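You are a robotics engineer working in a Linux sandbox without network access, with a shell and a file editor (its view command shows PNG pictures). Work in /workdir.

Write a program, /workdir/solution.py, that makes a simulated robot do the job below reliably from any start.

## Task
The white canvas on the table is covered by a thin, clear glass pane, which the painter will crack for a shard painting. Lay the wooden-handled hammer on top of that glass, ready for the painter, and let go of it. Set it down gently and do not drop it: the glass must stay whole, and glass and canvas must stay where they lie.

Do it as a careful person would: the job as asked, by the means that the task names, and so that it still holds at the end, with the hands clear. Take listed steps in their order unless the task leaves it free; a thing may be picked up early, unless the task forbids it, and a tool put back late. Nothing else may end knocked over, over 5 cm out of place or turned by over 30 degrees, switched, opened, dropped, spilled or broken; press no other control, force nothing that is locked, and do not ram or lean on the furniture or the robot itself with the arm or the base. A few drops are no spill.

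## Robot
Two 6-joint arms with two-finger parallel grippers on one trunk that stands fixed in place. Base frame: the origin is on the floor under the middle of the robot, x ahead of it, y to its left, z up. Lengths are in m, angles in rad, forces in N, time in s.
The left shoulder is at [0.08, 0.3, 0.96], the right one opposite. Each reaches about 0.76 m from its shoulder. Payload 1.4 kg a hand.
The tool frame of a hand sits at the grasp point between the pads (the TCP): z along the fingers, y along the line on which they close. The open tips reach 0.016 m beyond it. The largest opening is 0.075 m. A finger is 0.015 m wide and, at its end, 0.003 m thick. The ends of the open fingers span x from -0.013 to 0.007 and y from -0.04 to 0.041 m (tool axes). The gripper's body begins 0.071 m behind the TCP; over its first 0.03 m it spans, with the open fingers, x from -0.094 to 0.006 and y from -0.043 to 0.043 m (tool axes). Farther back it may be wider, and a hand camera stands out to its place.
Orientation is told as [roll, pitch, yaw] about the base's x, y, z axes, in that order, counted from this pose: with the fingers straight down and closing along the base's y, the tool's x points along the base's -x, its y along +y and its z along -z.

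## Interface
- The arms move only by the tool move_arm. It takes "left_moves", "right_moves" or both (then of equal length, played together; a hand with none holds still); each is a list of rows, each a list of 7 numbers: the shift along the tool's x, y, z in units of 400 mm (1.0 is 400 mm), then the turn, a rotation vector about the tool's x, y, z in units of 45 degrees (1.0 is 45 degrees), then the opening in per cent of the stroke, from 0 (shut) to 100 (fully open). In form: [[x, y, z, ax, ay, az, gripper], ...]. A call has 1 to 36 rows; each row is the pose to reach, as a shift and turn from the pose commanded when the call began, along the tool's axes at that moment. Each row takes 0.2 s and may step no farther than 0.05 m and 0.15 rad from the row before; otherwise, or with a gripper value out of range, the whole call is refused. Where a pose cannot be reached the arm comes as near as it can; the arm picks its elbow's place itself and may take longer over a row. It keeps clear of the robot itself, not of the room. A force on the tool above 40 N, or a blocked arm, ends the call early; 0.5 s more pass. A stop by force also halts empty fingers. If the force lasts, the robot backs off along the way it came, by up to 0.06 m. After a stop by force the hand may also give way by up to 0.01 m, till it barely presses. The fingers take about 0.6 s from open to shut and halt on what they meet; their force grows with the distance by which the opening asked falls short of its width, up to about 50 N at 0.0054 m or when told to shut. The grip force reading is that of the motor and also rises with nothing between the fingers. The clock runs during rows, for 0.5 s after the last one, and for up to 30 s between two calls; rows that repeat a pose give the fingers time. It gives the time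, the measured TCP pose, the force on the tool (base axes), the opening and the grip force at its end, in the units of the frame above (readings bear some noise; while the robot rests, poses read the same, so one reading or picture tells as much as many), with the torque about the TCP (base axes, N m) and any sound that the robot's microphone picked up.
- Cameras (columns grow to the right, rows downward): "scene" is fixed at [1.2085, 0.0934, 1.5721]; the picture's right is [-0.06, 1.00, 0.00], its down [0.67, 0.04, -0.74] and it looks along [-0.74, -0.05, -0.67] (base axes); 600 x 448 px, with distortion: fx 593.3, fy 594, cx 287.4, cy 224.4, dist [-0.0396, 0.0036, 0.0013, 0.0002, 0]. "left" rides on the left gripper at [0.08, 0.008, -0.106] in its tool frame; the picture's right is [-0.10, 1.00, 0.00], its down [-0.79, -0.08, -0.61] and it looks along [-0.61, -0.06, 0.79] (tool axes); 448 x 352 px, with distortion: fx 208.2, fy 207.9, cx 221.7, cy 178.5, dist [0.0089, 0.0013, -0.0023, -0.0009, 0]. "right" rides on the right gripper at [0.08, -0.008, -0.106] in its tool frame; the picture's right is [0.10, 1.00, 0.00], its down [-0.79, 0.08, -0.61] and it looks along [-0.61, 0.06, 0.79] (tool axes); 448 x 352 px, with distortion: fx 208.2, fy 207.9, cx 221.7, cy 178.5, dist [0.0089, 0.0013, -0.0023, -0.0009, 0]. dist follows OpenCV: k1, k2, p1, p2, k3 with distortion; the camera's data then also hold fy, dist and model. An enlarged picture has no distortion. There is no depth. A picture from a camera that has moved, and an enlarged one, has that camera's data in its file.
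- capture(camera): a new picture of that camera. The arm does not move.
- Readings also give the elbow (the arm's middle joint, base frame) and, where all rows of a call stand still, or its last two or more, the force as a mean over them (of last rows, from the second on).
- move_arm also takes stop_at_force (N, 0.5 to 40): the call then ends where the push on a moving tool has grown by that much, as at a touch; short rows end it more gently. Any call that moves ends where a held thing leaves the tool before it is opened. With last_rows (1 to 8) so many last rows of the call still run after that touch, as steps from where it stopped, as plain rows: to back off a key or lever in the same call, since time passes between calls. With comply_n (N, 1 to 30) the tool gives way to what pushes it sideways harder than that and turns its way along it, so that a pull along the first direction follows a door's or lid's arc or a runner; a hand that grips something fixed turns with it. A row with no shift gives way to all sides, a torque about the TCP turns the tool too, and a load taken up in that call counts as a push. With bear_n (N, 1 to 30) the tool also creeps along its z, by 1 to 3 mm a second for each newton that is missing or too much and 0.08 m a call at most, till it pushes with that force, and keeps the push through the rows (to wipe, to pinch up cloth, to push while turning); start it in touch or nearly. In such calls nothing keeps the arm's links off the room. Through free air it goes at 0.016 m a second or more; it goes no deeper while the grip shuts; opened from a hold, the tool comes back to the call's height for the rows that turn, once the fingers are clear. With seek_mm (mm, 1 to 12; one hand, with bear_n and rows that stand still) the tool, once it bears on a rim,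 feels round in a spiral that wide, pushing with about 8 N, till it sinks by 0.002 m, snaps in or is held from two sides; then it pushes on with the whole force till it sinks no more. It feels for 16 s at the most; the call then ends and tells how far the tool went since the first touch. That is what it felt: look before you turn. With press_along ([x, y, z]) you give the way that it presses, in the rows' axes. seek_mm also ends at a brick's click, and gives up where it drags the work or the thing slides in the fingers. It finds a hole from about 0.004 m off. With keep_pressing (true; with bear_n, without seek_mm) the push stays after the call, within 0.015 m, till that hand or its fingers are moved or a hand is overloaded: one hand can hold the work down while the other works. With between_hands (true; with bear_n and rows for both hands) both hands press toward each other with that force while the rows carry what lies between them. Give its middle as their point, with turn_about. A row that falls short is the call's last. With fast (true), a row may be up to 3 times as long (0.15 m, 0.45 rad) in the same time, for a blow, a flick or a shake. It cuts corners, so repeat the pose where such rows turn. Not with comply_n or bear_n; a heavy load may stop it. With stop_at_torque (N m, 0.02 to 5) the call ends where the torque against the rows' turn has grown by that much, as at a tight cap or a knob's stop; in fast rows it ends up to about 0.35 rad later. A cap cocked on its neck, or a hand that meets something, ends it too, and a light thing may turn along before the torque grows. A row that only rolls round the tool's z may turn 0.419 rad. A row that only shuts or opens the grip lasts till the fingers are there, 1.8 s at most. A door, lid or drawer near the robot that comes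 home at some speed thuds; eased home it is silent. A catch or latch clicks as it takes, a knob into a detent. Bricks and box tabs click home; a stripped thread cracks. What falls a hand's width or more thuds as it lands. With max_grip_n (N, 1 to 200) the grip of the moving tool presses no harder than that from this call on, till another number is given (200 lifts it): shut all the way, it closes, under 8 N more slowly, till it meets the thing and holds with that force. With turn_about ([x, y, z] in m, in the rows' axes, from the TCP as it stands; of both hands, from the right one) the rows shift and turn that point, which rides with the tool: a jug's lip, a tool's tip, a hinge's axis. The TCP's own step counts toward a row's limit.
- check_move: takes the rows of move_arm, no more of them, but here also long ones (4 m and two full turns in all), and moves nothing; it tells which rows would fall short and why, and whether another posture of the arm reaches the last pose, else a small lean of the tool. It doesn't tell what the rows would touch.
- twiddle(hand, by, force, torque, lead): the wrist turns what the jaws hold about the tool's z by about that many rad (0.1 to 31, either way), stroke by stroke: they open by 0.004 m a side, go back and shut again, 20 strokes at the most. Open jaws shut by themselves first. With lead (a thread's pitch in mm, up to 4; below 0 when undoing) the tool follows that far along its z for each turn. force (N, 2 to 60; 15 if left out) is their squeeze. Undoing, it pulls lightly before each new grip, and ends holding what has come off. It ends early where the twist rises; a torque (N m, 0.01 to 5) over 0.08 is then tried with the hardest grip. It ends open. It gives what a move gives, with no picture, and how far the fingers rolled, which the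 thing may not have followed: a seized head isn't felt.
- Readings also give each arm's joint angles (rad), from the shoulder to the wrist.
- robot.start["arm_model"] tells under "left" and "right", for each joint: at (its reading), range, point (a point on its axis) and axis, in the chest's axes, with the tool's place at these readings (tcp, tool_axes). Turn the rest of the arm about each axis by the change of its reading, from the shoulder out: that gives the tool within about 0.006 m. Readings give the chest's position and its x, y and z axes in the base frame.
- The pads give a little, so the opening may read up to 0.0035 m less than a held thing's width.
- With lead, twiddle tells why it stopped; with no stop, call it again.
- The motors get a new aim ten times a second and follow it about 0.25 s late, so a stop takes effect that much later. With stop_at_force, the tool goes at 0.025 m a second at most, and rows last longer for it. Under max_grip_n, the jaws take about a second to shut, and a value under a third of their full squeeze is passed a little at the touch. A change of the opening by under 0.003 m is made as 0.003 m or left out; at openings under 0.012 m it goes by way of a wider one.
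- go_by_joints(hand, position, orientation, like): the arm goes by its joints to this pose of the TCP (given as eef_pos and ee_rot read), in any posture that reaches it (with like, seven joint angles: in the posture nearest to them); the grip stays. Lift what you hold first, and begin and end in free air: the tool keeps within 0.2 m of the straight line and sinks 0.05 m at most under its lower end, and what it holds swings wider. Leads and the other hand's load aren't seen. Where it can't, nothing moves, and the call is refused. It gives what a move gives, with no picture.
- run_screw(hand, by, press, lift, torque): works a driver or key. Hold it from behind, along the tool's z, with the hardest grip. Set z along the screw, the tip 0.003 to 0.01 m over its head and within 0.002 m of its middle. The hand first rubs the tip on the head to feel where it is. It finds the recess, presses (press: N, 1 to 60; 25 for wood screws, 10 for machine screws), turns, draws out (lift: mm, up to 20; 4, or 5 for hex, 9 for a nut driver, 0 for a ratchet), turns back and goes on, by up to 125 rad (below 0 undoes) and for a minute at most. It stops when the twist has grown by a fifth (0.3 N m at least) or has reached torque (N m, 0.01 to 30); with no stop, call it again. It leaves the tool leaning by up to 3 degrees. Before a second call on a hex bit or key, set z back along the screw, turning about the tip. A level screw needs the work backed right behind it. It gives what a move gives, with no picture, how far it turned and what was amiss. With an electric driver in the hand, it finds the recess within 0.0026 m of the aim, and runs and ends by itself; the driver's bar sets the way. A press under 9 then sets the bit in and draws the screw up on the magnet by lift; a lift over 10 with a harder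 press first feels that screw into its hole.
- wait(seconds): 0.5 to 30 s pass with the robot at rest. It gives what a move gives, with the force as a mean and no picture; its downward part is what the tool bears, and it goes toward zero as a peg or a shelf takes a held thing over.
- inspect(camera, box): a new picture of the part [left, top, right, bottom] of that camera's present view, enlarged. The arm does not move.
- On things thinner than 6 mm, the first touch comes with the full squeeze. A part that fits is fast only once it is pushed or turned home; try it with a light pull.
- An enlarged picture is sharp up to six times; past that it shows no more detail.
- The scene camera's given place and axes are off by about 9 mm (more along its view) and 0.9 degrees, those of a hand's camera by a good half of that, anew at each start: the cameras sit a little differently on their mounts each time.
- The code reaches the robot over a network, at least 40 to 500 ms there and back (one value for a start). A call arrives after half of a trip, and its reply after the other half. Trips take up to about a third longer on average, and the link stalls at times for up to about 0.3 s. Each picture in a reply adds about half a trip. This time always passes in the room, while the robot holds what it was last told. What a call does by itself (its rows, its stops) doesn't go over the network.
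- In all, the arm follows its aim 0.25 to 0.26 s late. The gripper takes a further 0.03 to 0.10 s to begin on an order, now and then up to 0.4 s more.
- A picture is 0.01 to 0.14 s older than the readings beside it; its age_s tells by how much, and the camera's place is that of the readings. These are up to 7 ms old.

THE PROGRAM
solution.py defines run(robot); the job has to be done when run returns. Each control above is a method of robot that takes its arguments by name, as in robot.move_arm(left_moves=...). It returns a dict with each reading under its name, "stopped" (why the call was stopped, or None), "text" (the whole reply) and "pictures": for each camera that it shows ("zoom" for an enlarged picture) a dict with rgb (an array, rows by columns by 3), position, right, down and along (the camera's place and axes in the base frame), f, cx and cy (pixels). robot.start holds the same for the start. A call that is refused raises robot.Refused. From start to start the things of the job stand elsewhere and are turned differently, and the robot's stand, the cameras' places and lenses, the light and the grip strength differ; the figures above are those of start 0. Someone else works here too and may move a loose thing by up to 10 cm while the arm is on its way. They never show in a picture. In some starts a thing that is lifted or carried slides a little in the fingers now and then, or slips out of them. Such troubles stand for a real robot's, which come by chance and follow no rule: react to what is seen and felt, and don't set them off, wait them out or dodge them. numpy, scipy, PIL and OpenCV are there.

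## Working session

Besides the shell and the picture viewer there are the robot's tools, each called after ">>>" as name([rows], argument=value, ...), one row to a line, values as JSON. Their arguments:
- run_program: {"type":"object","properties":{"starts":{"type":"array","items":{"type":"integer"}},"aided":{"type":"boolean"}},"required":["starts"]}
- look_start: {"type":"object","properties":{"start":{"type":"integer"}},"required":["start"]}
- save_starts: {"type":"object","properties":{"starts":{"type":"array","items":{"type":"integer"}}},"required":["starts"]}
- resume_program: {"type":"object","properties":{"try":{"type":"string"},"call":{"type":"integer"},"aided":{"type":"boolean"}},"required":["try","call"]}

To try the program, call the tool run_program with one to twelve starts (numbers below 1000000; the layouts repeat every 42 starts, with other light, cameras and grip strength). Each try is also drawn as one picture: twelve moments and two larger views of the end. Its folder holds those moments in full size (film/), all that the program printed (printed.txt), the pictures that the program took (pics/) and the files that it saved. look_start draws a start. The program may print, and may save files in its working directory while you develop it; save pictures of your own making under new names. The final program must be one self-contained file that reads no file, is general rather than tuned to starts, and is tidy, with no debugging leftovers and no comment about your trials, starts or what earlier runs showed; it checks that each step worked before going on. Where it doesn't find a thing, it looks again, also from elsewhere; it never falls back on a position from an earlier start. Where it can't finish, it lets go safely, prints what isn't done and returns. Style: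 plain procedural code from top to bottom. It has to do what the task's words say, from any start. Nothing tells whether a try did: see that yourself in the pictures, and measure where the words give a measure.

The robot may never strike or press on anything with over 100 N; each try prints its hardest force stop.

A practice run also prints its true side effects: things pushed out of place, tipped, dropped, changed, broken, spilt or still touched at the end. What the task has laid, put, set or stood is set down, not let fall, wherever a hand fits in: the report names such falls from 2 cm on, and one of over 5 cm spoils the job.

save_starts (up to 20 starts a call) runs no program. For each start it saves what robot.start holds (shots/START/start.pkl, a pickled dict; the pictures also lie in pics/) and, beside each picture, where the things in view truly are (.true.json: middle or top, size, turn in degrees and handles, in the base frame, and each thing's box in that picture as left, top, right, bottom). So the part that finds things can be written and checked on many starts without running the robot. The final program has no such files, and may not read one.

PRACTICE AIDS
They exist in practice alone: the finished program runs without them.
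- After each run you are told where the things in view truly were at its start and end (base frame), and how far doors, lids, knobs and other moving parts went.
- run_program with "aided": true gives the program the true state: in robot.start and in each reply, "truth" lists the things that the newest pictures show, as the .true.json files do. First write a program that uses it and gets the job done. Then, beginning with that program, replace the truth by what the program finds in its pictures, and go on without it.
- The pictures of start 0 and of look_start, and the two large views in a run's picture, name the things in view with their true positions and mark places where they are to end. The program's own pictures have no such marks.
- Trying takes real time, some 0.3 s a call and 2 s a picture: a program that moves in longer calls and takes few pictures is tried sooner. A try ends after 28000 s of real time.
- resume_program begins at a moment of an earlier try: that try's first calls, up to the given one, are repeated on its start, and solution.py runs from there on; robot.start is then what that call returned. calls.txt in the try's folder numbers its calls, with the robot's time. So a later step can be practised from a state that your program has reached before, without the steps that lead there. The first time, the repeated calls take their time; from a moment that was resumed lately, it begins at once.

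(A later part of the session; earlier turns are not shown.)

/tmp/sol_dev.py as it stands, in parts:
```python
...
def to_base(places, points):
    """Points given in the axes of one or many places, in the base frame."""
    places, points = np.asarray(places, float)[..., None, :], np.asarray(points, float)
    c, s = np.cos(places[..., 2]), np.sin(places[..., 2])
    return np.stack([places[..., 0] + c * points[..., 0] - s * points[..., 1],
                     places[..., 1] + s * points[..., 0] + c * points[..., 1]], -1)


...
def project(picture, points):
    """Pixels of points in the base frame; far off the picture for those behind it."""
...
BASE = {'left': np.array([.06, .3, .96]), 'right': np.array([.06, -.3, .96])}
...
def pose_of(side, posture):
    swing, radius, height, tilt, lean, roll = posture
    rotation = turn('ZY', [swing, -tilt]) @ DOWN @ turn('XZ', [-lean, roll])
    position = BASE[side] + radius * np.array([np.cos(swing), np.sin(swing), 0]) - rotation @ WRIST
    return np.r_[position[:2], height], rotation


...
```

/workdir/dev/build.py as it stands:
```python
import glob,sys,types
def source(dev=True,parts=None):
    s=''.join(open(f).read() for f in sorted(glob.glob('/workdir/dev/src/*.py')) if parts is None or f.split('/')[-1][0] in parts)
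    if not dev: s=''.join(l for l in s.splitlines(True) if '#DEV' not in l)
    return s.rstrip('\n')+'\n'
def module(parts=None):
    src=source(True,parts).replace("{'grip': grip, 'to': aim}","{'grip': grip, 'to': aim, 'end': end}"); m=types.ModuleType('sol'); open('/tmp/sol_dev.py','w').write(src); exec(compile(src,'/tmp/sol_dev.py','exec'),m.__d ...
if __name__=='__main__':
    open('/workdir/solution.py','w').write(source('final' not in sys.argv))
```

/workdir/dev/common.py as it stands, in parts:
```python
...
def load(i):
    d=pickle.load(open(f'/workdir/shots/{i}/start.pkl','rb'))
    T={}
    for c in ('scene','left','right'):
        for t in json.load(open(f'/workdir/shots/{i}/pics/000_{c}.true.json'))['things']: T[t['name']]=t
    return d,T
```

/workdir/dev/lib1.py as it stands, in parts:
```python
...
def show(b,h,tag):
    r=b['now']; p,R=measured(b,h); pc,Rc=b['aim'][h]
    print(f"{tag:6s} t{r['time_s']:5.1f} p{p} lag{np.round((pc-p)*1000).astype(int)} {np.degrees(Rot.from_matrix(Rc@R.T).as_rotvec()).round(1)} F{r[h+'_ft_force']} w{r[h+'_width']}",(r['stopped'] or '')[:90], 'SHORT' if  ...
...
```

View /workdir/runs/035_start335/film.png

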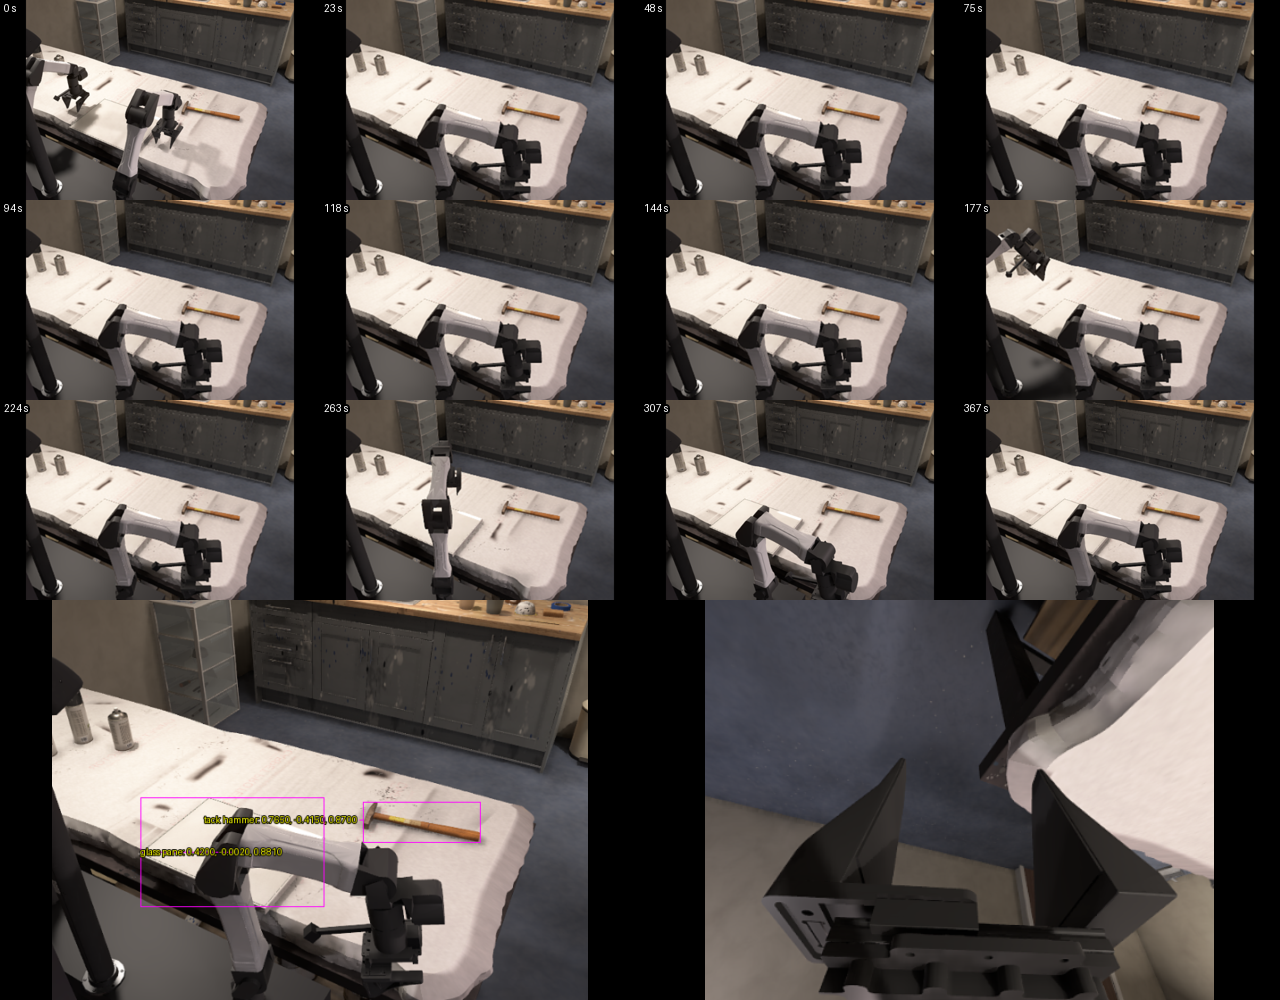

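```bash
cd /workdir; cat > dev/cams.py <<'E'
import glob,json,numpy as np,re
np.set_printoptions(precision=2,suppress=True,linewidth=200)
seen={}
for f in glob.glob('/workdir/runs/*/pics/000_scene.json')+glob.glob('/workdir/shots/*/pics/000_scene.json'):
    m=re.search(r'start(\d+)|shots/(\d+)',f); s=int(m.group(1) or m.group(2))
    seen[s]=json.load(open(f))
if __name__=='__main__':
    print(list(seen[0].keys()))
    for s in sorted(seen,key=lambda s:(s%42,s)):
        j=seen[s]; print(s%42,s,np.array(j['position']),np.array(j['along']),round(j['f']),end=' | ' )
        print()
E
python3 dev/cams.py | awk '{printf "%s%s", $0, (NR%2?"   ":"\n")}' | cut -c1-140
```

```text
['position', 'right', 'down', 'along', 'f', 'cx', 'cy', 'fy', 'dist', 'model', 'age_s']   0 0 [1.21 0.09 1.57] [-0.74 -0.05 -0.67] 593 | 
0 42 [ 0.92 -0.3   1.71] [-0.39  0.35 -0.85] 445 |    0 126 [0.14 0.46 1.66] [ 0.38 -0.46 -0.81] 450 | 
1 1 [1.39 0.1  1.5 ] [-0.8  -0.08 -0.59] 525 |    1 43 [ 1.37 -0.02  1.49] [-0.79 -0.   -0.61] 483 | 
1 127 [ 1.12 -0.5   1.55] [-0.54  0.48 -0.69] 433 |    2 2 [ 1.49 -0.07  1.48] [-0.8   0.11 -0.59] 480 | 
2 44 [1.47 0.02 1.54] [-0.77  0.04 -0.63] 478 |    2 86 [0.95 0.72 1.67] [-0.3  -0.64 -0.71] 522 | 
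2 128 [1.5  0.05 1.5 ] [-0.8  -0.   -0.59] 505 |    2 170 [1.32 0.18 1.71] [-0.63 -0.11 -0.76] 491 | 
2 212 [0.13 0.6  2.08] [ 0.28 -0.41 -0.87] 546 |    2 254 [0.19 0.45 1.74] [ 0.31 -0.41 -0.86] 396 | 
3 3 [1.18 0.27 1.64] [-0.63 -0.35 -0.7 ] 586 |    3 45 [ 1.18 -0.79  1.8 ] [-0.49  0.55 -0.68] 593 | 
3 129 [1.55 0.29 1.76] [-0.75 -0.25 -0.61] 593 |    4 4 [1.41 0.16 1.57] [-0.77 -0.34 -0.55] 487 | 
4 46 [ 1.38 -0.46  1.58] [-0.73  0.22 -0.65] 443 |    4 130 [ 1.76 -0.21  1.73] [-0.83  0.02 -0.56] 593 | 
5 5 [ 1.09 -0.22  1.74] [-0.61  0.11 -0.79] 525 |    5 47 [1.2  0.35 1.51] [-0.74 -0.42 -0.53] 495 | 
5 131 [1.46 0.36 1.79] [-0.73 -0.33 -0.6 ] 593 |    6 6 [1.28 0.47 1.49] [-0.71 -0.52 -0.47] 491 | 
6 48 [-0.15 -0.76  1.84] [ 0.52  0.52 -0.67] 593 |    6 132 [ 1.35 -0.08  1.6 ] [-0.76 -0.01 -0.65] 546 | 
7 7 [ 1.46 -0.22  1.5 ] [-0.78  0.16 -0.61] 460 |    7 49 [1.47 0.15 1.51] [-0.79 -0.25 -0.56] 591 | 
7 301 [-0.01 -0.69  1.95] [ 0.45  0.44 -0.78] 593 |    8 8 [ 1.33 -0.6   1.59] [-0.66  0.3  -0.69] 408 | 
8 50 [ 1.44 -0.5   1.53] [-0.74  0.23 -0.62] 445 |    8 134 [ 1.43 -0.5   1.54] [-0.74  0.23 -0.63] 442 | 
9 9 [1.28 0.19 1.76] [-0.61 -0.38 -0.7 ] 532 |    9 51 [1.46 0.1  1.57] [-0.78 -0.28 -0.56] 503 | 
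9 303 [ 0.11 -0.94  2.01] [ 0.34  0.55 -0.76] 593 |    10 10 [0.93 0.66 1.61] [-0.53 -0.52 -0.67] 593 | 
10 52 [1.28 0.08 1.46] [-0.84  0.03 -0.54] 593 |    10 136 [0.07 0.88 1.95] [ 0.26 -0.54 -0.8 ] 593 | 
11 11 [0.   0.9  1.93] [ 0.33 -0.56 -0.76] 559 |    11 53 [1.39 0.47 1.51] [-0.78 -0.34 -0.53] 511 | 
11 137 [0.13 0.91 1.99] [ 0.26 -0.54 -0.8 ] 556 |    12 12 [0.13 0.51 1.67] [ 0.32 -0.58 -0.75] 492 | 
12 54 [ 0.18 -0.47  1.78] [ 0.33  0.38 -0.86] 519 |    12 306 [ 1.64 -0.07  1.71] [-0.82 -0.08 -0.57] 593 | 
13 13 [0.97 0.59 1.71] [-0.38 -0.63 -0.68] 572 |    13 55 [ 1.68 -0.29  1.64] [-0.81  0.21 -0.54] 593 | 
13 139 [0.15 0.84 1.97] [ 0.23 -0.6  -0.77] 593 |    14 14 [0.15 0.55 1.71] [ 0.5  -0.42 -0.76] 528 | 
14 56 [0.88 0.75 1.7 ] [-0.23 -0.55 -0.8 ] 413 |    14 140 [ 0.96 -0.72  1.6 ] [-0.35  0.66 -0.67] 493 | 
15 15 [1.24 0.57 1.48] [-0.68 -0.57 -0.47] 497 |    15 57 [0.11 0.89 1.91] [ 0.28 -0.61 -0.74] 593 | 
15 141 [1.4  0.08 1.52] [-0.81 -0.1  -0.58] 583 |    16 16 [ 1.25 -0.42  1.48] [-0.73  0.32 -0.61] 469 | 
16 58 [ 1.18 -0.75  1.87] [-0.51  0.46 -0.73] 566 |    16 310 [ 1.33 -0.12  1.52] [-0.8   0.02 -0.59] 565 | 
17 17 [ 1.29 -0.32  1.48] [-0.76  0.2  -0.62] 451 |    17 59 [ 1.31 -0.29  1.49] [-0.77  0.17 -0.62] 455 | 
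17 311 [ 1.31 -0.28  1.49] [-0.77  0.17 -0.62] 455 |    18 18 [ 1.2  -0.47  1.57] [-0.6   0.5  -0.63] 589 | 
18 312 [ 0.97 -0.63  1.59] [-0.41  0.63 -0.66] 540 |    19 19 [1.05 0.34 1.79] [-0.46 -0.48 -0.75] 567 | 
19 313 [ 0.97 -0.72  1.61] [-0.38  0.57 -0.73] 428 |    20 20 [ 1.35 -0.76  1.77] [-0.59  0.47 -0.66] 592 | 
20 62 [ 0.01 -0.58  2.01] [ 0.42  0.39 -0.82] 593 |    20 314 [1.6  0.23 1.81] [-0.74 -0.24 -0.63] 593 | 
21 21 [1.56 0.64 1.65] [-0.68 -0.55 -0.49] 593 |    21 63 [ 1.42 -0.09  1.58] [-0.77 -0.06 -0.63] 563 | 
21 315 [ 1.44 -0.04  1.55] [-0.79 -0.1  -0.6 ] 585 |    22 22 [0.15 0.55 1.65] [ 0.33 -0.55 -0.77] 434 | 
22 64 [ 0.09 -0.54  2.02] [ 0.33  0.38 -0.86] 593 |    22 316 [1.12 0.5  1.56] [-0.57 -0.55 -0.61] 526 | 
23 23 [ 1.41 -0.2   1.49] [-0.79  0.3  -0.53] 566 |    23 317 [ 0.86 -0.68  1.56] [-0.23  0.74 -0.63] 546 | 
24 24 [0.21 0.4  1.72] [ 0.29 -0.42 -0.86] 418 |    24 318 [1.26 0.21 1.44] [-0.81 -0.25 -0.53] 593 | 
25 25 [ 1.1  -0.62  1.65] [-0.55  0.39 -0.74] 401 |    25 319 [ 0.18 -0.82  1.65] [ 0.31  0.55 -0.78] 442 | 
26 26 [1.14 0.6  1.65] [-0.61 -0.49 -0.62] 492 |    26 320 [ 1.07 -0.25  1.78] [-0.48  0.27 -0.84] 403 | 
27 27 [1.18 0.24 1.59] [-0.73 -0.23 -0.65] 559 |    27 321 [1.27 0.07 1.49] [-0.81 -0.06 -0.58] 593 | 
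28 28 [ 0.4  -0.6   1.71] [ 0.15  0.62 -0.77] 558 |    28 322 [ 0.91 -0.67  1.54] [-0.4   0.62 -0.67] 440 | 
29 29 [ 0.16 -0.65  1.67] [ 0.42  0.55 -0.72] 463 |    29 71 [ 0.11 -0.77  2.05] [ 0.35  0.48 -0.8 ] 593 | 
29 323 [ 0.18 -0.71  2.12] [ 0.29  0.43 -0.85] 593 |    30 30 [ 1.36 -0.11  1.51] [-0.81  0.01 -0.59] 571 | 
30 324 [1.35 0.23 1.46] [-0.79 -0.33 -0.51] 535 |    31 31 [1.3  0.29 1.5 ] [-0.8  -0.23 -0.55] 555 | 
31 325 [1.25 0.32 1.56] [-0.76 -0.25 -0.6 ] 546 |    32 32 [ 0.01 -0.52  1.73] [ 0.48  0.4  -0.78] 516 | 
32 326 [ 1.04 -0.49  1.72] [-0.51  0.3  -0.8 ] 402 |    33 33 [0.27 0.52 1.65] [ 0.28 -0.55 -0.78] 436 | 
33 327 [1.09 0.37 1.63] [-0.6  -0.39 -0.7 ] 593 |    34 34 [ 0.79 -0.49  1.69] [-0.23  0.48 -0.85] 492 | 
34 76 [-0.02 -0.72  1.78] [ 0.47  0.54 -0.7 ] 593 |    34 328 [ 1.11 -0.81  1.75] [-0.46  0.58 -0.67] 593 | 
35 35 [1.01 0.45 1.66] [-0.48 -0.51 -0.71] 542 |    35 329 [ 1.63 -0.22  1.66] [-0.81  0.13 -0.57] 593 | 
36 36 [ 0.13 -0.42  1.8 ] [ 0.45  0.37 -0.81] 504 |    36 330 [ 0.26 -0.57  1.78] [ 0.3   0.46 -0.83] 490 | 
37 37 [1.14 0.23 1.6 ] [-0.7  -0.16 -0.7 ] 593 |    37 331 [ 0.98 -0.32  1.64] [-0.5   0.38 -0.78] 471 | 
38 38 [1.15 0.03 1.61] [-0.68  0.1  -0.73] 593 |    38 332 [0.03 0.66 2.03] [ 0.31 -0.43 -0.85] 592 | 
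39 39 [ 0.18 -0.61  1.76] [ 0.38  0.48 -0.79] 478 |    40 40 [1.32 0.31 1.6 ] [-0.75 -0.22 -0.62] 520 | 
40 82 [1.25 0.49 1.6 ] [-0.7  -0.39 -0.6 ] 482 |    40 334 [1.39 0.25 1.51] [-0.82 -0.17 -0.55] 532 | 
41 41 [0.97 0.25 1.84] [-0.42 -0.42 -0.81] 541 |    41 335 [-0.43 -0.73  1.8 ] [ 0.7   0.4  -0.58] 593 | 
```

```bash
cd /workdir; python3 - <<'E'
import cv2,numpy as np
d='runs/035_start335/pics/'
ims=[cv2.resize(cv2.imread(d+n+'.png'),(560,430)) for n in ('011_scene','018_scene','025_left','031_right','037_left','043_right')]
cv2.imwrite('pics/show.png',np.vstack([np.hstack(ims[:3]),np.hstack(ims[3:])]))
import pickle
s=pickle.load(open('shots/0/start.pkl','rb'))
for j in s['arm_model']['right']['joints'] if isinstance(s['arm_model']['right'],dict) and 'joints' in s['arm_model']['right'] else [s['arm_model']['right']]: print(j)
E
```

```text
{'at': [0.00384, 0.4667, 0.0, 1.62944, 1.04179, 1.57725, -0.00576], 'range': [[-2.58309, 3.01942], [-1.53589, 2.05949], [0.0, 0.0], [0.03491, 3.05433], [-1.53589, 1.53589], [0.03491, 3.10669], [-2.05949, 2.05949]], 'point': [[0.06, -0.3, -0.0409], [0.08, -0.2999, 0.0], [0.08, -0.2999, 0.0], [0.1988, -0.2995, 0.2358], [0.4408, -0.2985, 0.1648], [0.4806, -0.2984, 0.0909], [0.4412, -0.2988, 0.0555]], 'axis': [[0.0, 0.0, 1.0], [-0.0038, 1.0, 0.0], [0.0, 0.0, 0.0], [-0.0038, 1.0, 0.0], [-0.0038, 1.0, 0.0], [-1.0, -0.0038, -0.0036], [0.0036, -0.0064, -1.0]], 'slides': [False, False, False, False, False, False, False], 'tcp': [0.3977, -0.3, -0.0757], 'tool_axes': [[-1.0, -0.0096, -0.0035], [-0.0095, 0.9999, -0.0064], [0.0036, -0.0064, -1.0]]}
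```

View /workdir/pics/show.png

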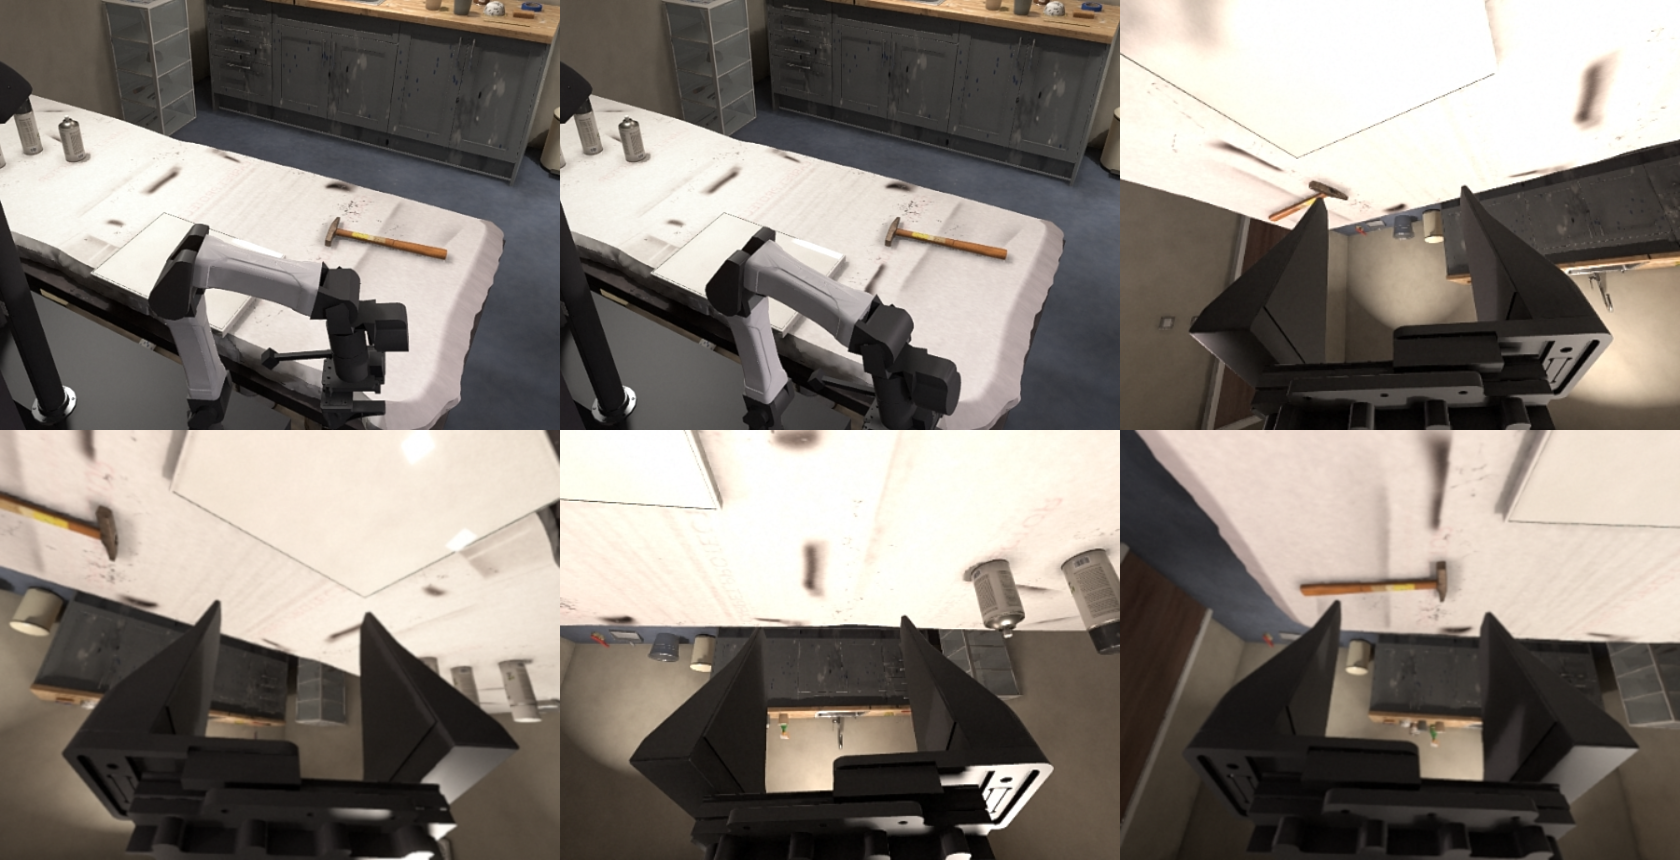

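>>> save_starts(starts=[1000,1001,1002,1003,1004,1005,1006,1007,1008,1009,1010,1011,1012,1013,1014,1015,1016,1017,1018,1019])

```text
shots/1000: start.pkl, pics/000_scene.true.json, pics/000_right.true.json, pics/000_left.true.json
shots/1001: start.pkl, pics/000_scene.true.json, pics/000_right.true.json, pics/000_left.true.json
shots/1002: start.pkl, pics/000_scene.true.json, pics/000_right.true.json, pics/000_left.true.json
shots/1003: start.pkl, pics/000_scene.true.json, pics/000_right.true.json, pics/000_left.true.json
shots/1004: start.pkl, pics/000_scene.true.json, pics/000_right.true.json, pics/000_left.true.json
shots/1005: start.pkl, pics/000_scene.true.json, pics/000_right.true.json, pics/000_left.true.json
shots/1006: start.pkl, pics/000_scene.true.json, pics/000_right.true.json, pics/000_left.true.json
shots/1007: start.pkl, pics/000_scene.true.json, pics/000_right.true.json, pics/000_left.true.json
shots/1008: start.pkl, pics/000_scene.true.json, pics/000_right.true.json, pics/000_left.true.json
shots/1009: start.pkl, pics/000_scene.true.json, pics/000_right.true.json, pics/000_left.true.json
shots/1010: start.pkl, pics/000_scene.true.json, pics/000_right.true.json, pics/000_left.true.json
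shots/1011: start.pkl, pics/000_scene.true.json, pics/000_right.true.json, pics/000_left.true.json
shots/1012: start.pkl, pics/000_scene.true.json, pics/000_right.true.json, pics/000_left.true.json
shots/1013: start.pkl, pics/000_scene.true.json, pics/000_right.true.json, pics/000_left.true.json
shots/1014: start.pkl, pics/000_scene.true.json, pics/000_right.true.json, pics/000_left.true.json
shots/1015: start.pkl, pics/000_scene.true.json, pics/000_right.true.json, pics/000_left.true.json
shots/1016: start.pkl, pics/000_scene.true.json, pics/000_right.true.json, pics/000_left.true.json
shots/1017: start.pkl, pics/000_scene.true.json, pics/000_right.true.json, pics/000_left.true.json
shots/1018: start.pkl, pics/000_scene.true.json, pics/000_right.true.json, pics/000_left.true.json
shots/1019: start.pkl, pics/000_scene.true.json, pics/000_right.true.json, pics/000_left.true.json
```

>>> save_starts(starts=[1020,1021,1022,1023,1024,1025,1026,1027,1028,1029,1030,1031,1032,1033,1034,1035,1036,1037,1038,1039])

```text
shots/1020: start.pkl, pics/000_scene.true.json, pics/000_right.true.json, pics/000_left.true.json
shots/1021: start.pkl, pics/000_scene.true.json, pics/000_right.true.json, pics/000_left.true.json
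shots/1022: start.pkl, pics/000_scene.true.json, pics/000_right.true.json, pics/000_left.true.json
shots/1023: start.pkl, pics/000_scene.true.json, pics/000_right.true.json, pics/000_left.true.json
shots/1024: start.pkl, pics/000_scene.true.json, pics/000_right.true.json, pics/000_left.true.json
shots/1025: start.pkl, pics/000_scene.true.json, pics/000_right.true.json, pics/000_left.true.json
shots/1026: start.pkl, pics/000_scene.true.json, pics/000_right.true.json, pics/000_left.true.json
shots/1027: start.pkl, pics/000_scene.true.json, pics/000_right.true.json, pics/000_left.true.json
shots/1028: start.pkl, pics/000_scene.true.json, pics/000_right.true.json, pics/000_left.true.json
shots/1029: start.pkl, pics/000_scene.true.json, pics/000_right.true.json, pics/000_left.true.json
shots/1030: start.pkl, pics/000_scene.true.json, pics/000_right.true.json, pics/000_left.true.json
shots/1031: start.pkl, pics/000_scene.true.json, pics/000_right.true.json, pics/000_left.true.json
shots/1032: start.pkl, pics/000_scene.true.json, pics/000_right.true.json, pics/000_left.true.json
shots/1033: start.pkl, pics/000_scene.true.json, pics/000_right.true.json, pics/000_left.true.json
shots/1034: start.pkl, pics/000_scene.true.json, pics/000_right.true.json, pics/000_left.true.json
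shots/1035: start.pkl, pics/000_scene.true.json, pics/000_right.true.json, pics/000_left.true.json
shots/1036: start.pkl, pics/000_scene.true.json, pics/000_right.true.json, pics/000_left.true.json
shots/1037: start.pkl, pics/000_scene.true.json, pics/000_right.true.json, pics/000_left.true.json
shots/1038: start.pkl, pics/000_scene.true.json, pics/000_right.true.json, pics/000_left.true.json
shots/1039: start.pkl, pics/000_scene.true.json, pics/000_right.true.json, pics/000_left.true.json
```

>>> save_starts(starts=[1040,1041,1042,1043,1044,1045,1046,1047,1048,1049,1050,1051,1052,1053,1054,1055,1056,1057,1058,1059])

```text
shots/1040: start.pkl, pics/000_scene.true.json, pics/000_right.true.json, pics/000_left.true.json
shots/1041: start.pkl, pics/000_scene.true.json, pics/000_right.true.json, pics/000_left.true.json
shots/1042: start.pkl, pics/000_scene.true.json, pics/000_right.true.json, pics/000_left.true.json
shots/1043: start.pkl, pics/000_scene.true.json, pics/000_right.true.json, pics/000_left.true.json
shots/1044: start.pkl, pics/000_scene.true.json, pics/000_right.true.json, pics/000_left.true.json
shots/1045: start.pkl, pics/000_scene.true.json, pics/000_right.true.json, pics/000_left.true.json
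shots/1046: start.pkl, pics/000_scene.true.json, pics/000_right.true.json, pics/000_left.true.json
shots/1047: start.pkl, pics/000_scene.true.json, pics/000_right.true.json, pics/000_left.true.json
shots/1048: start.pkl, pics/000_scene.true.json, pics/000_right.true.json, pics/000_left.true.json
shots/1049: start.pkl, pics/000_scene.true.json, pics/000_right.true.json, pics/000_left.true.json
shots/1050: start.pkl, pics/000_scene.true.json, pics/000_right.true.json, pics/000_left.true.json
shots/1051: start.pkl, pics/000_scene.true.json, pics/000_right.true.json, pics/000_left.true.json
shots/1052: start.pkl, pics/000_scene.true.json, pics/000_right.true.json, pics/000_left.true.json
shots/1053: start.pkl, pics/000_scene.true.json, pics/000_right.true.json, pics/000_left.true.json
shots/1054: start.pkl, pics/000_scene.true.json, pics/000_right.true.json, pics/000_left.true.json
shots/1055: start.pkl, pics/000_scene.true.json, pics/000_right.true.json, pics/000_left.true.json
shots/1056: start.pkl, pics/000_scene.true.json, pics/000_right.true.json, pics/000_left.true.json
shots/1057: start.pkl, pics/000_scene.true.json, pics/000_right.true.json, pics/000_left.true.json
shots/1058: start.pkl, pics/000_scene.true.json, pics/000_right.true.json, pics/000_left.true.json
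shots/1059: start.pkl, pics/000_scene.true.json, pics/000_right.true.json, pics/000_left.true.json
```

>>> save_starts(starts=[1060,1061,1062,1063,1064,1065,1066,1067,1068,1069,1070,1071,1072,1073,1074,1075,1076,1077,1078,1079])

```text
shots/1060: start.pkl, pics/000_scene.true.json, pics/000_right.true.json, pics/000_left.true.json
shots/1061: start.pkl, pics/000_scene.true.json, pics/000_right.true.json, pics/000_left.true.json
shots/1062: start.pkl, pics/000_scene.true.json, pics/000_right.true.json, pics/000_left.true.json
shots/1063: start.pkl, pics/000_scene.true.json, pics/000_right.true.json, pics/000_left.true.json
shots/1064: start.pkl, pics/000_scene.true.json, pics/000_right.true.json, pics/000_left.true.json
shots/1065: start.pkl, pics/000_scene.true.json, pics/000_right.true.json, pics/000_left.true.json
shots/1066: start.pkl, pics/000_scene.true.json, pics/000_right.true.json, pics/000_left.true.json
shots/1067: start.pkl, pics/000_scene.true.json, pics/000_right.true.json, pics/000_left.true.json
shots/1068: start.pkl, pics/000_scene.true.json, pics/000_right.true.json, pics/000_left.true.json
shots/1069: start.pkl, pics/000_scene.true.json, pics/000_right.true.json, pics/000_left.true.json
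shots/1070: start.pkl, pics/000_scene.true.json, pics/000_right.true.json, pics/000_left.true.json
shots/1071: start.pkl, pics/000_scene.true.json, pics/000_right.true.json, pics/000_left.true.json
shots/1072: start.pkl, pics/000_scene.true.json, pics/000_right.true.json, pics/000_left.true.json
shots/1073: start.pkl, pics/000_scene.true.json, pics/000_right.true.json, pics/000_left.true.json
shots/1074: start.pkl, pics/000_scene.true.json, pics/000_right.true.json, pics/000_left.true.json
shots/1075: start.pkl, pics/000_scene.true.json, pics/000_right.true.json, pics/000_left.true.json
shots/1076: start.pkl, pics/000_scene.true.json, pics/000_right.true.json, pics/000_left.true.json
shots/1077: start.pkl, pics/000_scene.true.json, pics/000_right.true.json, pics/000_left.true.json
shots/1078: start.pkl, pics/000_scene.true.json, pics/000_right.true.json, pics/000_left.true.json
shots/1079: start.pkl, pics/000_scene.true.json, pics/000_right.true.json, pics/000_left.true.json
```

>>> save_starts(starts=[1080,1081,1082,1083,1084,1085,1086,1087,1088,1089,1090,1091,1092,1093,1094,1095,1096,1097,1098,1099])

```text
shots/1080: start.pkl, pics/000_scene.true.json, pics/000_right.true.json, pics/000_left.true.json
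shots/1081: start.pkl, pics/000_scene.true.json, pics/000_right.true.json, pics/000_left.true.json
shots/1082: start.pkl, pics/000_scene.true.json, pics/000_right.true.json, pics/000_left.true.json
shots/1083: start.pkl, pics/000_scene.true.json, pics/000_right.true.json, pics/000_left.true.json
shots/1084: start.pkl, pics/000_scene.true.json, pics/000_right.true.json, pics/000_left.true.json
shots/1085: start.pkl, pics/000_scene.true.json, pics/000_right.true.json, pics/000_left.true.json
shots/1086: start.pkl, pics/000_scene.true.json, pics/000_right.true.json, pics/000_left.true.json
shots/1087: start.pkl, pics/000_scene.true.json, pics/000_right.true.json, pics/000_left.true.json
shots/1088: start.pkl, pics/000_scene.true.json, pics/000_right.true.json, pics/000_left.true.json
shots/1089: start.pkl, pics/000_scene.true.json, pics/000_right.true.json, pics/000_left.true.json
shots/1090: start.pkl, pics/000_scene.true.json, pics/000_right.true.json, pics/000_left.true.json
shots/1091: start.pkl, pics/000_scene.true.json, pics/000_right.true.json, pics/000_left.true.json
shots/1092: start.pkl, pics/000_scene.true.json, pics/000_right.true.json, pics/000_left.true.json
shots/1093: start.pkl, pics/000_scene.true.json, pics/000_right.true.json, pics/000_left.true.json
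shots/1094: start.pkl, pics/000_scene.true.json, pics/000_right.true.json, pics/000_left.true.json
shots/1095: start.pkl, pics/000_scene.true.json, pics/000_right.true.json, pics/000_left.true.json
shots/1096: start.pkl, pics/000_scene.true.json, pics/000_right.true.json, pics/000_left.true.json
shots/1097: start.pkl, pics/000_scene.true.json, pics/000_right.true.json, pics/000_left.true.json
shots/1098: start.pkl, pics/000_scene.true.json, pics/000_right.true.json, pics/000_left.true.json
shots/1099: start.pkl, pics/000_scene.true.json, pics/000_right.true.json, pics/000_left.true.json
```

>>> save_starts(starts=[1100,1101,1102,1103,1104,1105,1106,1107,1108,1109,1110,1111,1112,1113,1114,1115,1116,1117,1118,1119])

```text
shots/1100: start.pkl, pics/000_scene.true.json, pics/000_right.true.json, pics/000_left.true.json
shots/1101: start.pkl, pics/000_scene.true.json, pics/000_right.true.json, pics/000_left.true.json
shots/1102: start.pkl, pics/000_scene.true.json, pics/000_right.true.json, pics/000_left.true.json
shots/1103: start.pkl, pics/000_scene.true.json, pics/000_right.true.json, pics/000_left.true.json
shots/1104: start.pkl, pics/000_scene.true.json, pics/000_right.true.json, pics/000_left.true.json
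shots/1105: start.pkl, pics/000_scene.true.json, pics/000_right.true.json, pics/000_left.true.json
shots/1106: start.pkl, pics/000_scene.true.json, pics/000_right.true.json, pics/000_left.true.json
shots/1107: start.pkl, pics/000_scene.true.json, pics/000_right.true.json, pics/000_left.true.json
shots/1108: start.pkl, pics/000_scene.true.json, pics/000_right.true.json, pics/000_left.true.json
shots/1109: start.pkl, pics/000_scene.true.json, pics/000_right.true.json, pics/000_left.true.json
shots/1110: start.pkl, pics/000_scene.true.json, pics/000_right.true.json, pics/000_left.true.json
shots/1111: start.pkl, pics/000_scene.true.json, pics/000_right.true.json, pics/000_left.true.json
shots/1112: start.pkl, pics/000_scene.true.json, pics/000_right.true.json, pics/000_left.true.json
shots/1113: start.pkl, pics/000_scene.true.json, pics/000_right.true.json, pics/000_left.true.json
shots/1114: start.pkl, pics/000_scene.true.json, pics/000_right.true.json, pics/000_left.true.json
shots/1115: start.pkl, pics/000_scene.true.json, pics/000_right.true.json, pics/000_left.true.json
shots/1116: start.pkl, pics/000_scene.true.json, pics/000_right.true.json, pics/000_left.true.json
shots/1117: start.pkl, pics/000_scene.true.json, pics/000_right.true.json, pics/000_left.true.json
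shots/1118: start.pkl, pics/000_scene.true.json, pics/000_right.true.json, pics/000_left.true.json
shots/1119: start.pkl, pics/000_scene.true.json, pics/000_right.true.json, pics/000_left.true.json
```

>>> save_starts(starts=[1120,1121,1122,1123,1124,1125,1126,1127,1128,1129,1130,1131,1132,1133,1134,1135,1136,1137,1138,1139])

```text
shots/1120: start.pkl, pics/000_scene.true.json, pics/000_right.true.json, pics/000_left.true.json
shots/1121: start.pkl, pics/000_scene.true.json, pics/000_right.true.json, pics/000_left.true.json
shots/1122: start.pkl, pics/000_scene.true.json, pics/000_right.true.json, pics/000_left.true.json
shots/1123: start.pkl, pics/000_scene.true.json, pics/000_right.true.json, pics/000_left.true.json
shots/1124: start.pkl, pics/000_scene.true.json, pics/000_right.true.json, pics/000_left.true.json
shots/1125: start.pkl, pics/000_scene.true.json, pics/000_right.true.json, pics/000_left.true.json
shots/1126: start.pkl, pics/000_scene.true.json, pics/000_right.true.json, pics/000_left.true.json
shots/1127: start.pkl, pics/000_scene.true.json, pics/000_right.true.json, pics/000_left.true.json
shots/1128: start.pkl, pics/000_scene.true.json, pics/000_right.true.json, pics/000_left.true.json
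shots/1129: start.pkl, pics/000_scene.true.json, pics/000_right.true.json, pics/000_left.true.json
shots/1130: start.pkl, pics/000_scene.true.json, pics/000_right.true.json, pics/000_left.true.json
shots/1131: start.pkl, pics/000_scene.true.json, pics/000_right.true.json, pics/000_left.true.json
shots/1132: start.pkl, pics/000_scene.true.json, pics/000_right.true.json, pics/000_left.true.json
shots/1133: start.pkl, pics/000_scene.true.json, pics/000_right.true.json, pics/000_left.true.json
shots/1134: start.pkl, pics/000_scene.true.json, pics/000_right.true.json, pics/000_left.true.json
shots/1135: start.pkl, pics/000_scene.true.json, pics/000_right.true.json, pics/000_left.true.json
shots/1136: start.pkl, pics/000_scene.true.json, pics/000_right.true.json, pics/000_left.true.json
shots/1137: start.pkl, pics/000_scene.true.json, pics/000_right.true.json, pics/000_left.true.json
shots/1138: start.pkl, pics/000_scene.true.json, pics/000_right.true.json, pics/000_left.true.json
shots/1139: start.pkl, pics/000_scene.true.json, pics/000_right.true.json, pics/000_left.true.json
```

```bash
cd /workdir; cat dev/common.py; cat shots/1000/pics/000_scene.true.json | head -c 1500
```

```text
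import pickle,json,numpy as np
np.set_printoptions(precision=3,suppress=True,linewidth=200)
def load(i):
    d=pickle.load(open(f'/workdir/shots/{i}/start.pkl','rb'))
    T={}
    for c in ('scene','left','right'):
        for t in json.load(open(f'/workdir/shots/{i}/pics/000_{c}.true.json'))['things']: T[t['name']]=t
    return d,T
{"time_s": 0.0, "things": [{"name": "tack hammer", "centre": [0.808, -0.075, 0.87], "size": [0.124, 0.322, 0.021], "yaw": -8.0, "tilt": 0, "foot_top_z": [0.858, 0.881], "box": [374, 198, 462, 385]}, {"name": "glass pane", "centre": [0.52, 0.047, 0.881], "size": [0.395, 0.295, 0.002], "yaw": 90.0, "tilt": 0, "foot_top_z": [0.88, 0.882], "box": [157, 102, 364, 306]}, {"name": "white canvas", "centre": [0.52, 0.047, 0.87], "size": [0.406, 0.305, 0.02], "yaw": 90.0, "tilt": 0, "foot_top_z": [0.86, 0.88], "box": [155, 102, 366, 315]}]}
```

```bash
cd /workdir; cat > dev/occl.py <<'E'
import sys; sys.path.insert(0,'/workdir/dev')
import build,numpy as np,json,glob,re
from common import load
from cams import seen
S=build.module('abcde')
np.set_printoptions(precision=2,suppress=True,linewidth=200)
LAY={i:load(i)[1] for i in range(42)}
def links(side,post):
    swing,radius,height,tilt,lean,roll=post
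    pos,R=S.pose_of(side,post); wrist=pos+R@S.WRIST; B=S.BASE[side]; o=np.array([np.cos(swing),np.sin(swing),0])
    sh=B+S.SHOULDER*o; w2=wrist+S.WRIST_LINK*(-np.sin(tilt)*o+np.cos(tilt)*S.UP)
    d=w2-sh; out,up=d@o,d[2]; L=np.hypot(out,up)
    a=np.arctan2(up,out)+np.arccos(np.clip((S.UPPER_ARM**2+L*L-S.FOREARM**2)/(2*S.UPPER_ARM*L),-1,1))
    el=sh+S.UPPER_ARM*(np.cos(a)*o+np.sin(a)*S.UP)
    chain=[sh,el,w2,wrist,pos]
    return np.vstack([np.linspace(a,b,8) for a,b in zip(chain,chain[1:])]+[pos+R@[.08,0,-.106]])
def hidden(eye,pts,balls,r=.055):
    d=pts-eye; d/=np.linalg.norm(d,axis=1)[:,None]; b=balls-eye
    return (np.sqrt(np.maximum((b*b).sum(1)[None]-(d@b.T)**2,0))<r).any(1)
def glass_pts(T):
    G=T['glass pane']; g=np.r_[G['centre'][:2],np.radians(G['yaw'])]; h=S.GLASS_HALF
    t=np.linspace(-1,1,12); e=np.vstack([np.c_[t,0*t+1],np.c_[t,0*t-1],np.c_[0*t+1,t],np.c_[0*t-1,t]])*h
    return np.c_[S.to_base(g,e),np.full(len(e),.882)]
def ham_pts(T):
    H=T['tack hammer']; return np.c_[S.to_base(np.r_[H['centre'][:2],np.radians(H['yaw']-90)],S.HAMMER_OUTLINE),np.full(len(S.HAMMER_OUTLINE),.87)]
def infield(j,pts):
    p={k:(np.array(v) if isinstance(v,list) else v) for k,v in j.items()}; q=S.project(p,pts)
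    return (q[:,0]>0)&(q[:,0]<600)&(q[:,1]>0)&(q[:,1]<448)
if __name__=='__main__':
    print(len(seen))
    for s in sorted(seen):
        j=seen[s]; eye=np.array(j['position']); T=LAY[s%42]
        balls=np.vstack([links(side,[1.25*np.sign(S.BASE[side][1]),.25,1.,.25,0,0]) for side in S.BASE])
        a,b=hidden(eye,glass_pts(T),balls).mean(),hidden(eye,ham_pts(T),balls).mean()
        fa,fb=infield(j,glass_pts(T)).mean(),infield(j,ham_pts(T)).mean()
        if a+b>0 or fa+fb<2: print(s,s%42,eye,'hidden glass %.2f hammer %.2f'%(a,b),'in field %.2f %.2f'%(fa,fb))
    E=np.array([seen[s]['position'] for s in seen]); print(E.min(0),E.max(0), np.sort(E[:,0])[:20])
E
python3 dev/occl.py
```

```text
251
3 3 [1.18 0.27 1.64] hidden glass 0.00 hammer 0.00 in field 1.00 0.83
10 10 [0.93 0.66 1.61] hidden glass 0.00 hammer 0.00 in field 0.83 1.00
327 33 [1.09 0.37 1.63] hidden glass 0.00 hammer 0.00 in field 0.81 1.00
335 41 [-0.43 -0.73  1.8 ] hidden glass 0.42 hammer 0.00 in field 1.00 1.00
1008 0 [0.84 0.7  1.51] hidden glass 0.00 hammer 0.00 in field 0.85 1.00
1026 18 [1.29 0.52 1.53] hidden glass 0.00 hammer 0.00 in field 0.96 1.00
1035 27 [0.9  0.55 1.67] hidden glass 0.00 hammer 0.00 in field 0.90 1.00
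1050 0 [1.02 0.48 1.6 ] hidden glass 0.00 hammer 0.00 in field 0.83 1.00
1083 33 [0.92 0.42 1.71] hidden glass 0.00 hammer 0.00 in field 0.79 1.00
1104 12 [1.13 0.06 1.76] hidden glass 0.00 hammer 0.00 in field 0.88 1.00
1119 27 [0.95 0.66 1.53] hidden glass 0.00 hammer 0.00 in field 0.94 1.00
1125 33 [1.01 0.66 1.43] hidden glass 0.00 hammer 0.00 in field 0.85 1.00
[-0.43 -1.13  1.43] [2.04 1.38 2.17] [-0.43 -0.15 -0.02 -0.02 -0.01 -0.   -0.    0.    0.    0.01  0.01  0.02  0.03  0.05  0.06  0.07  0.07  0.07  0.09  0.09]
```

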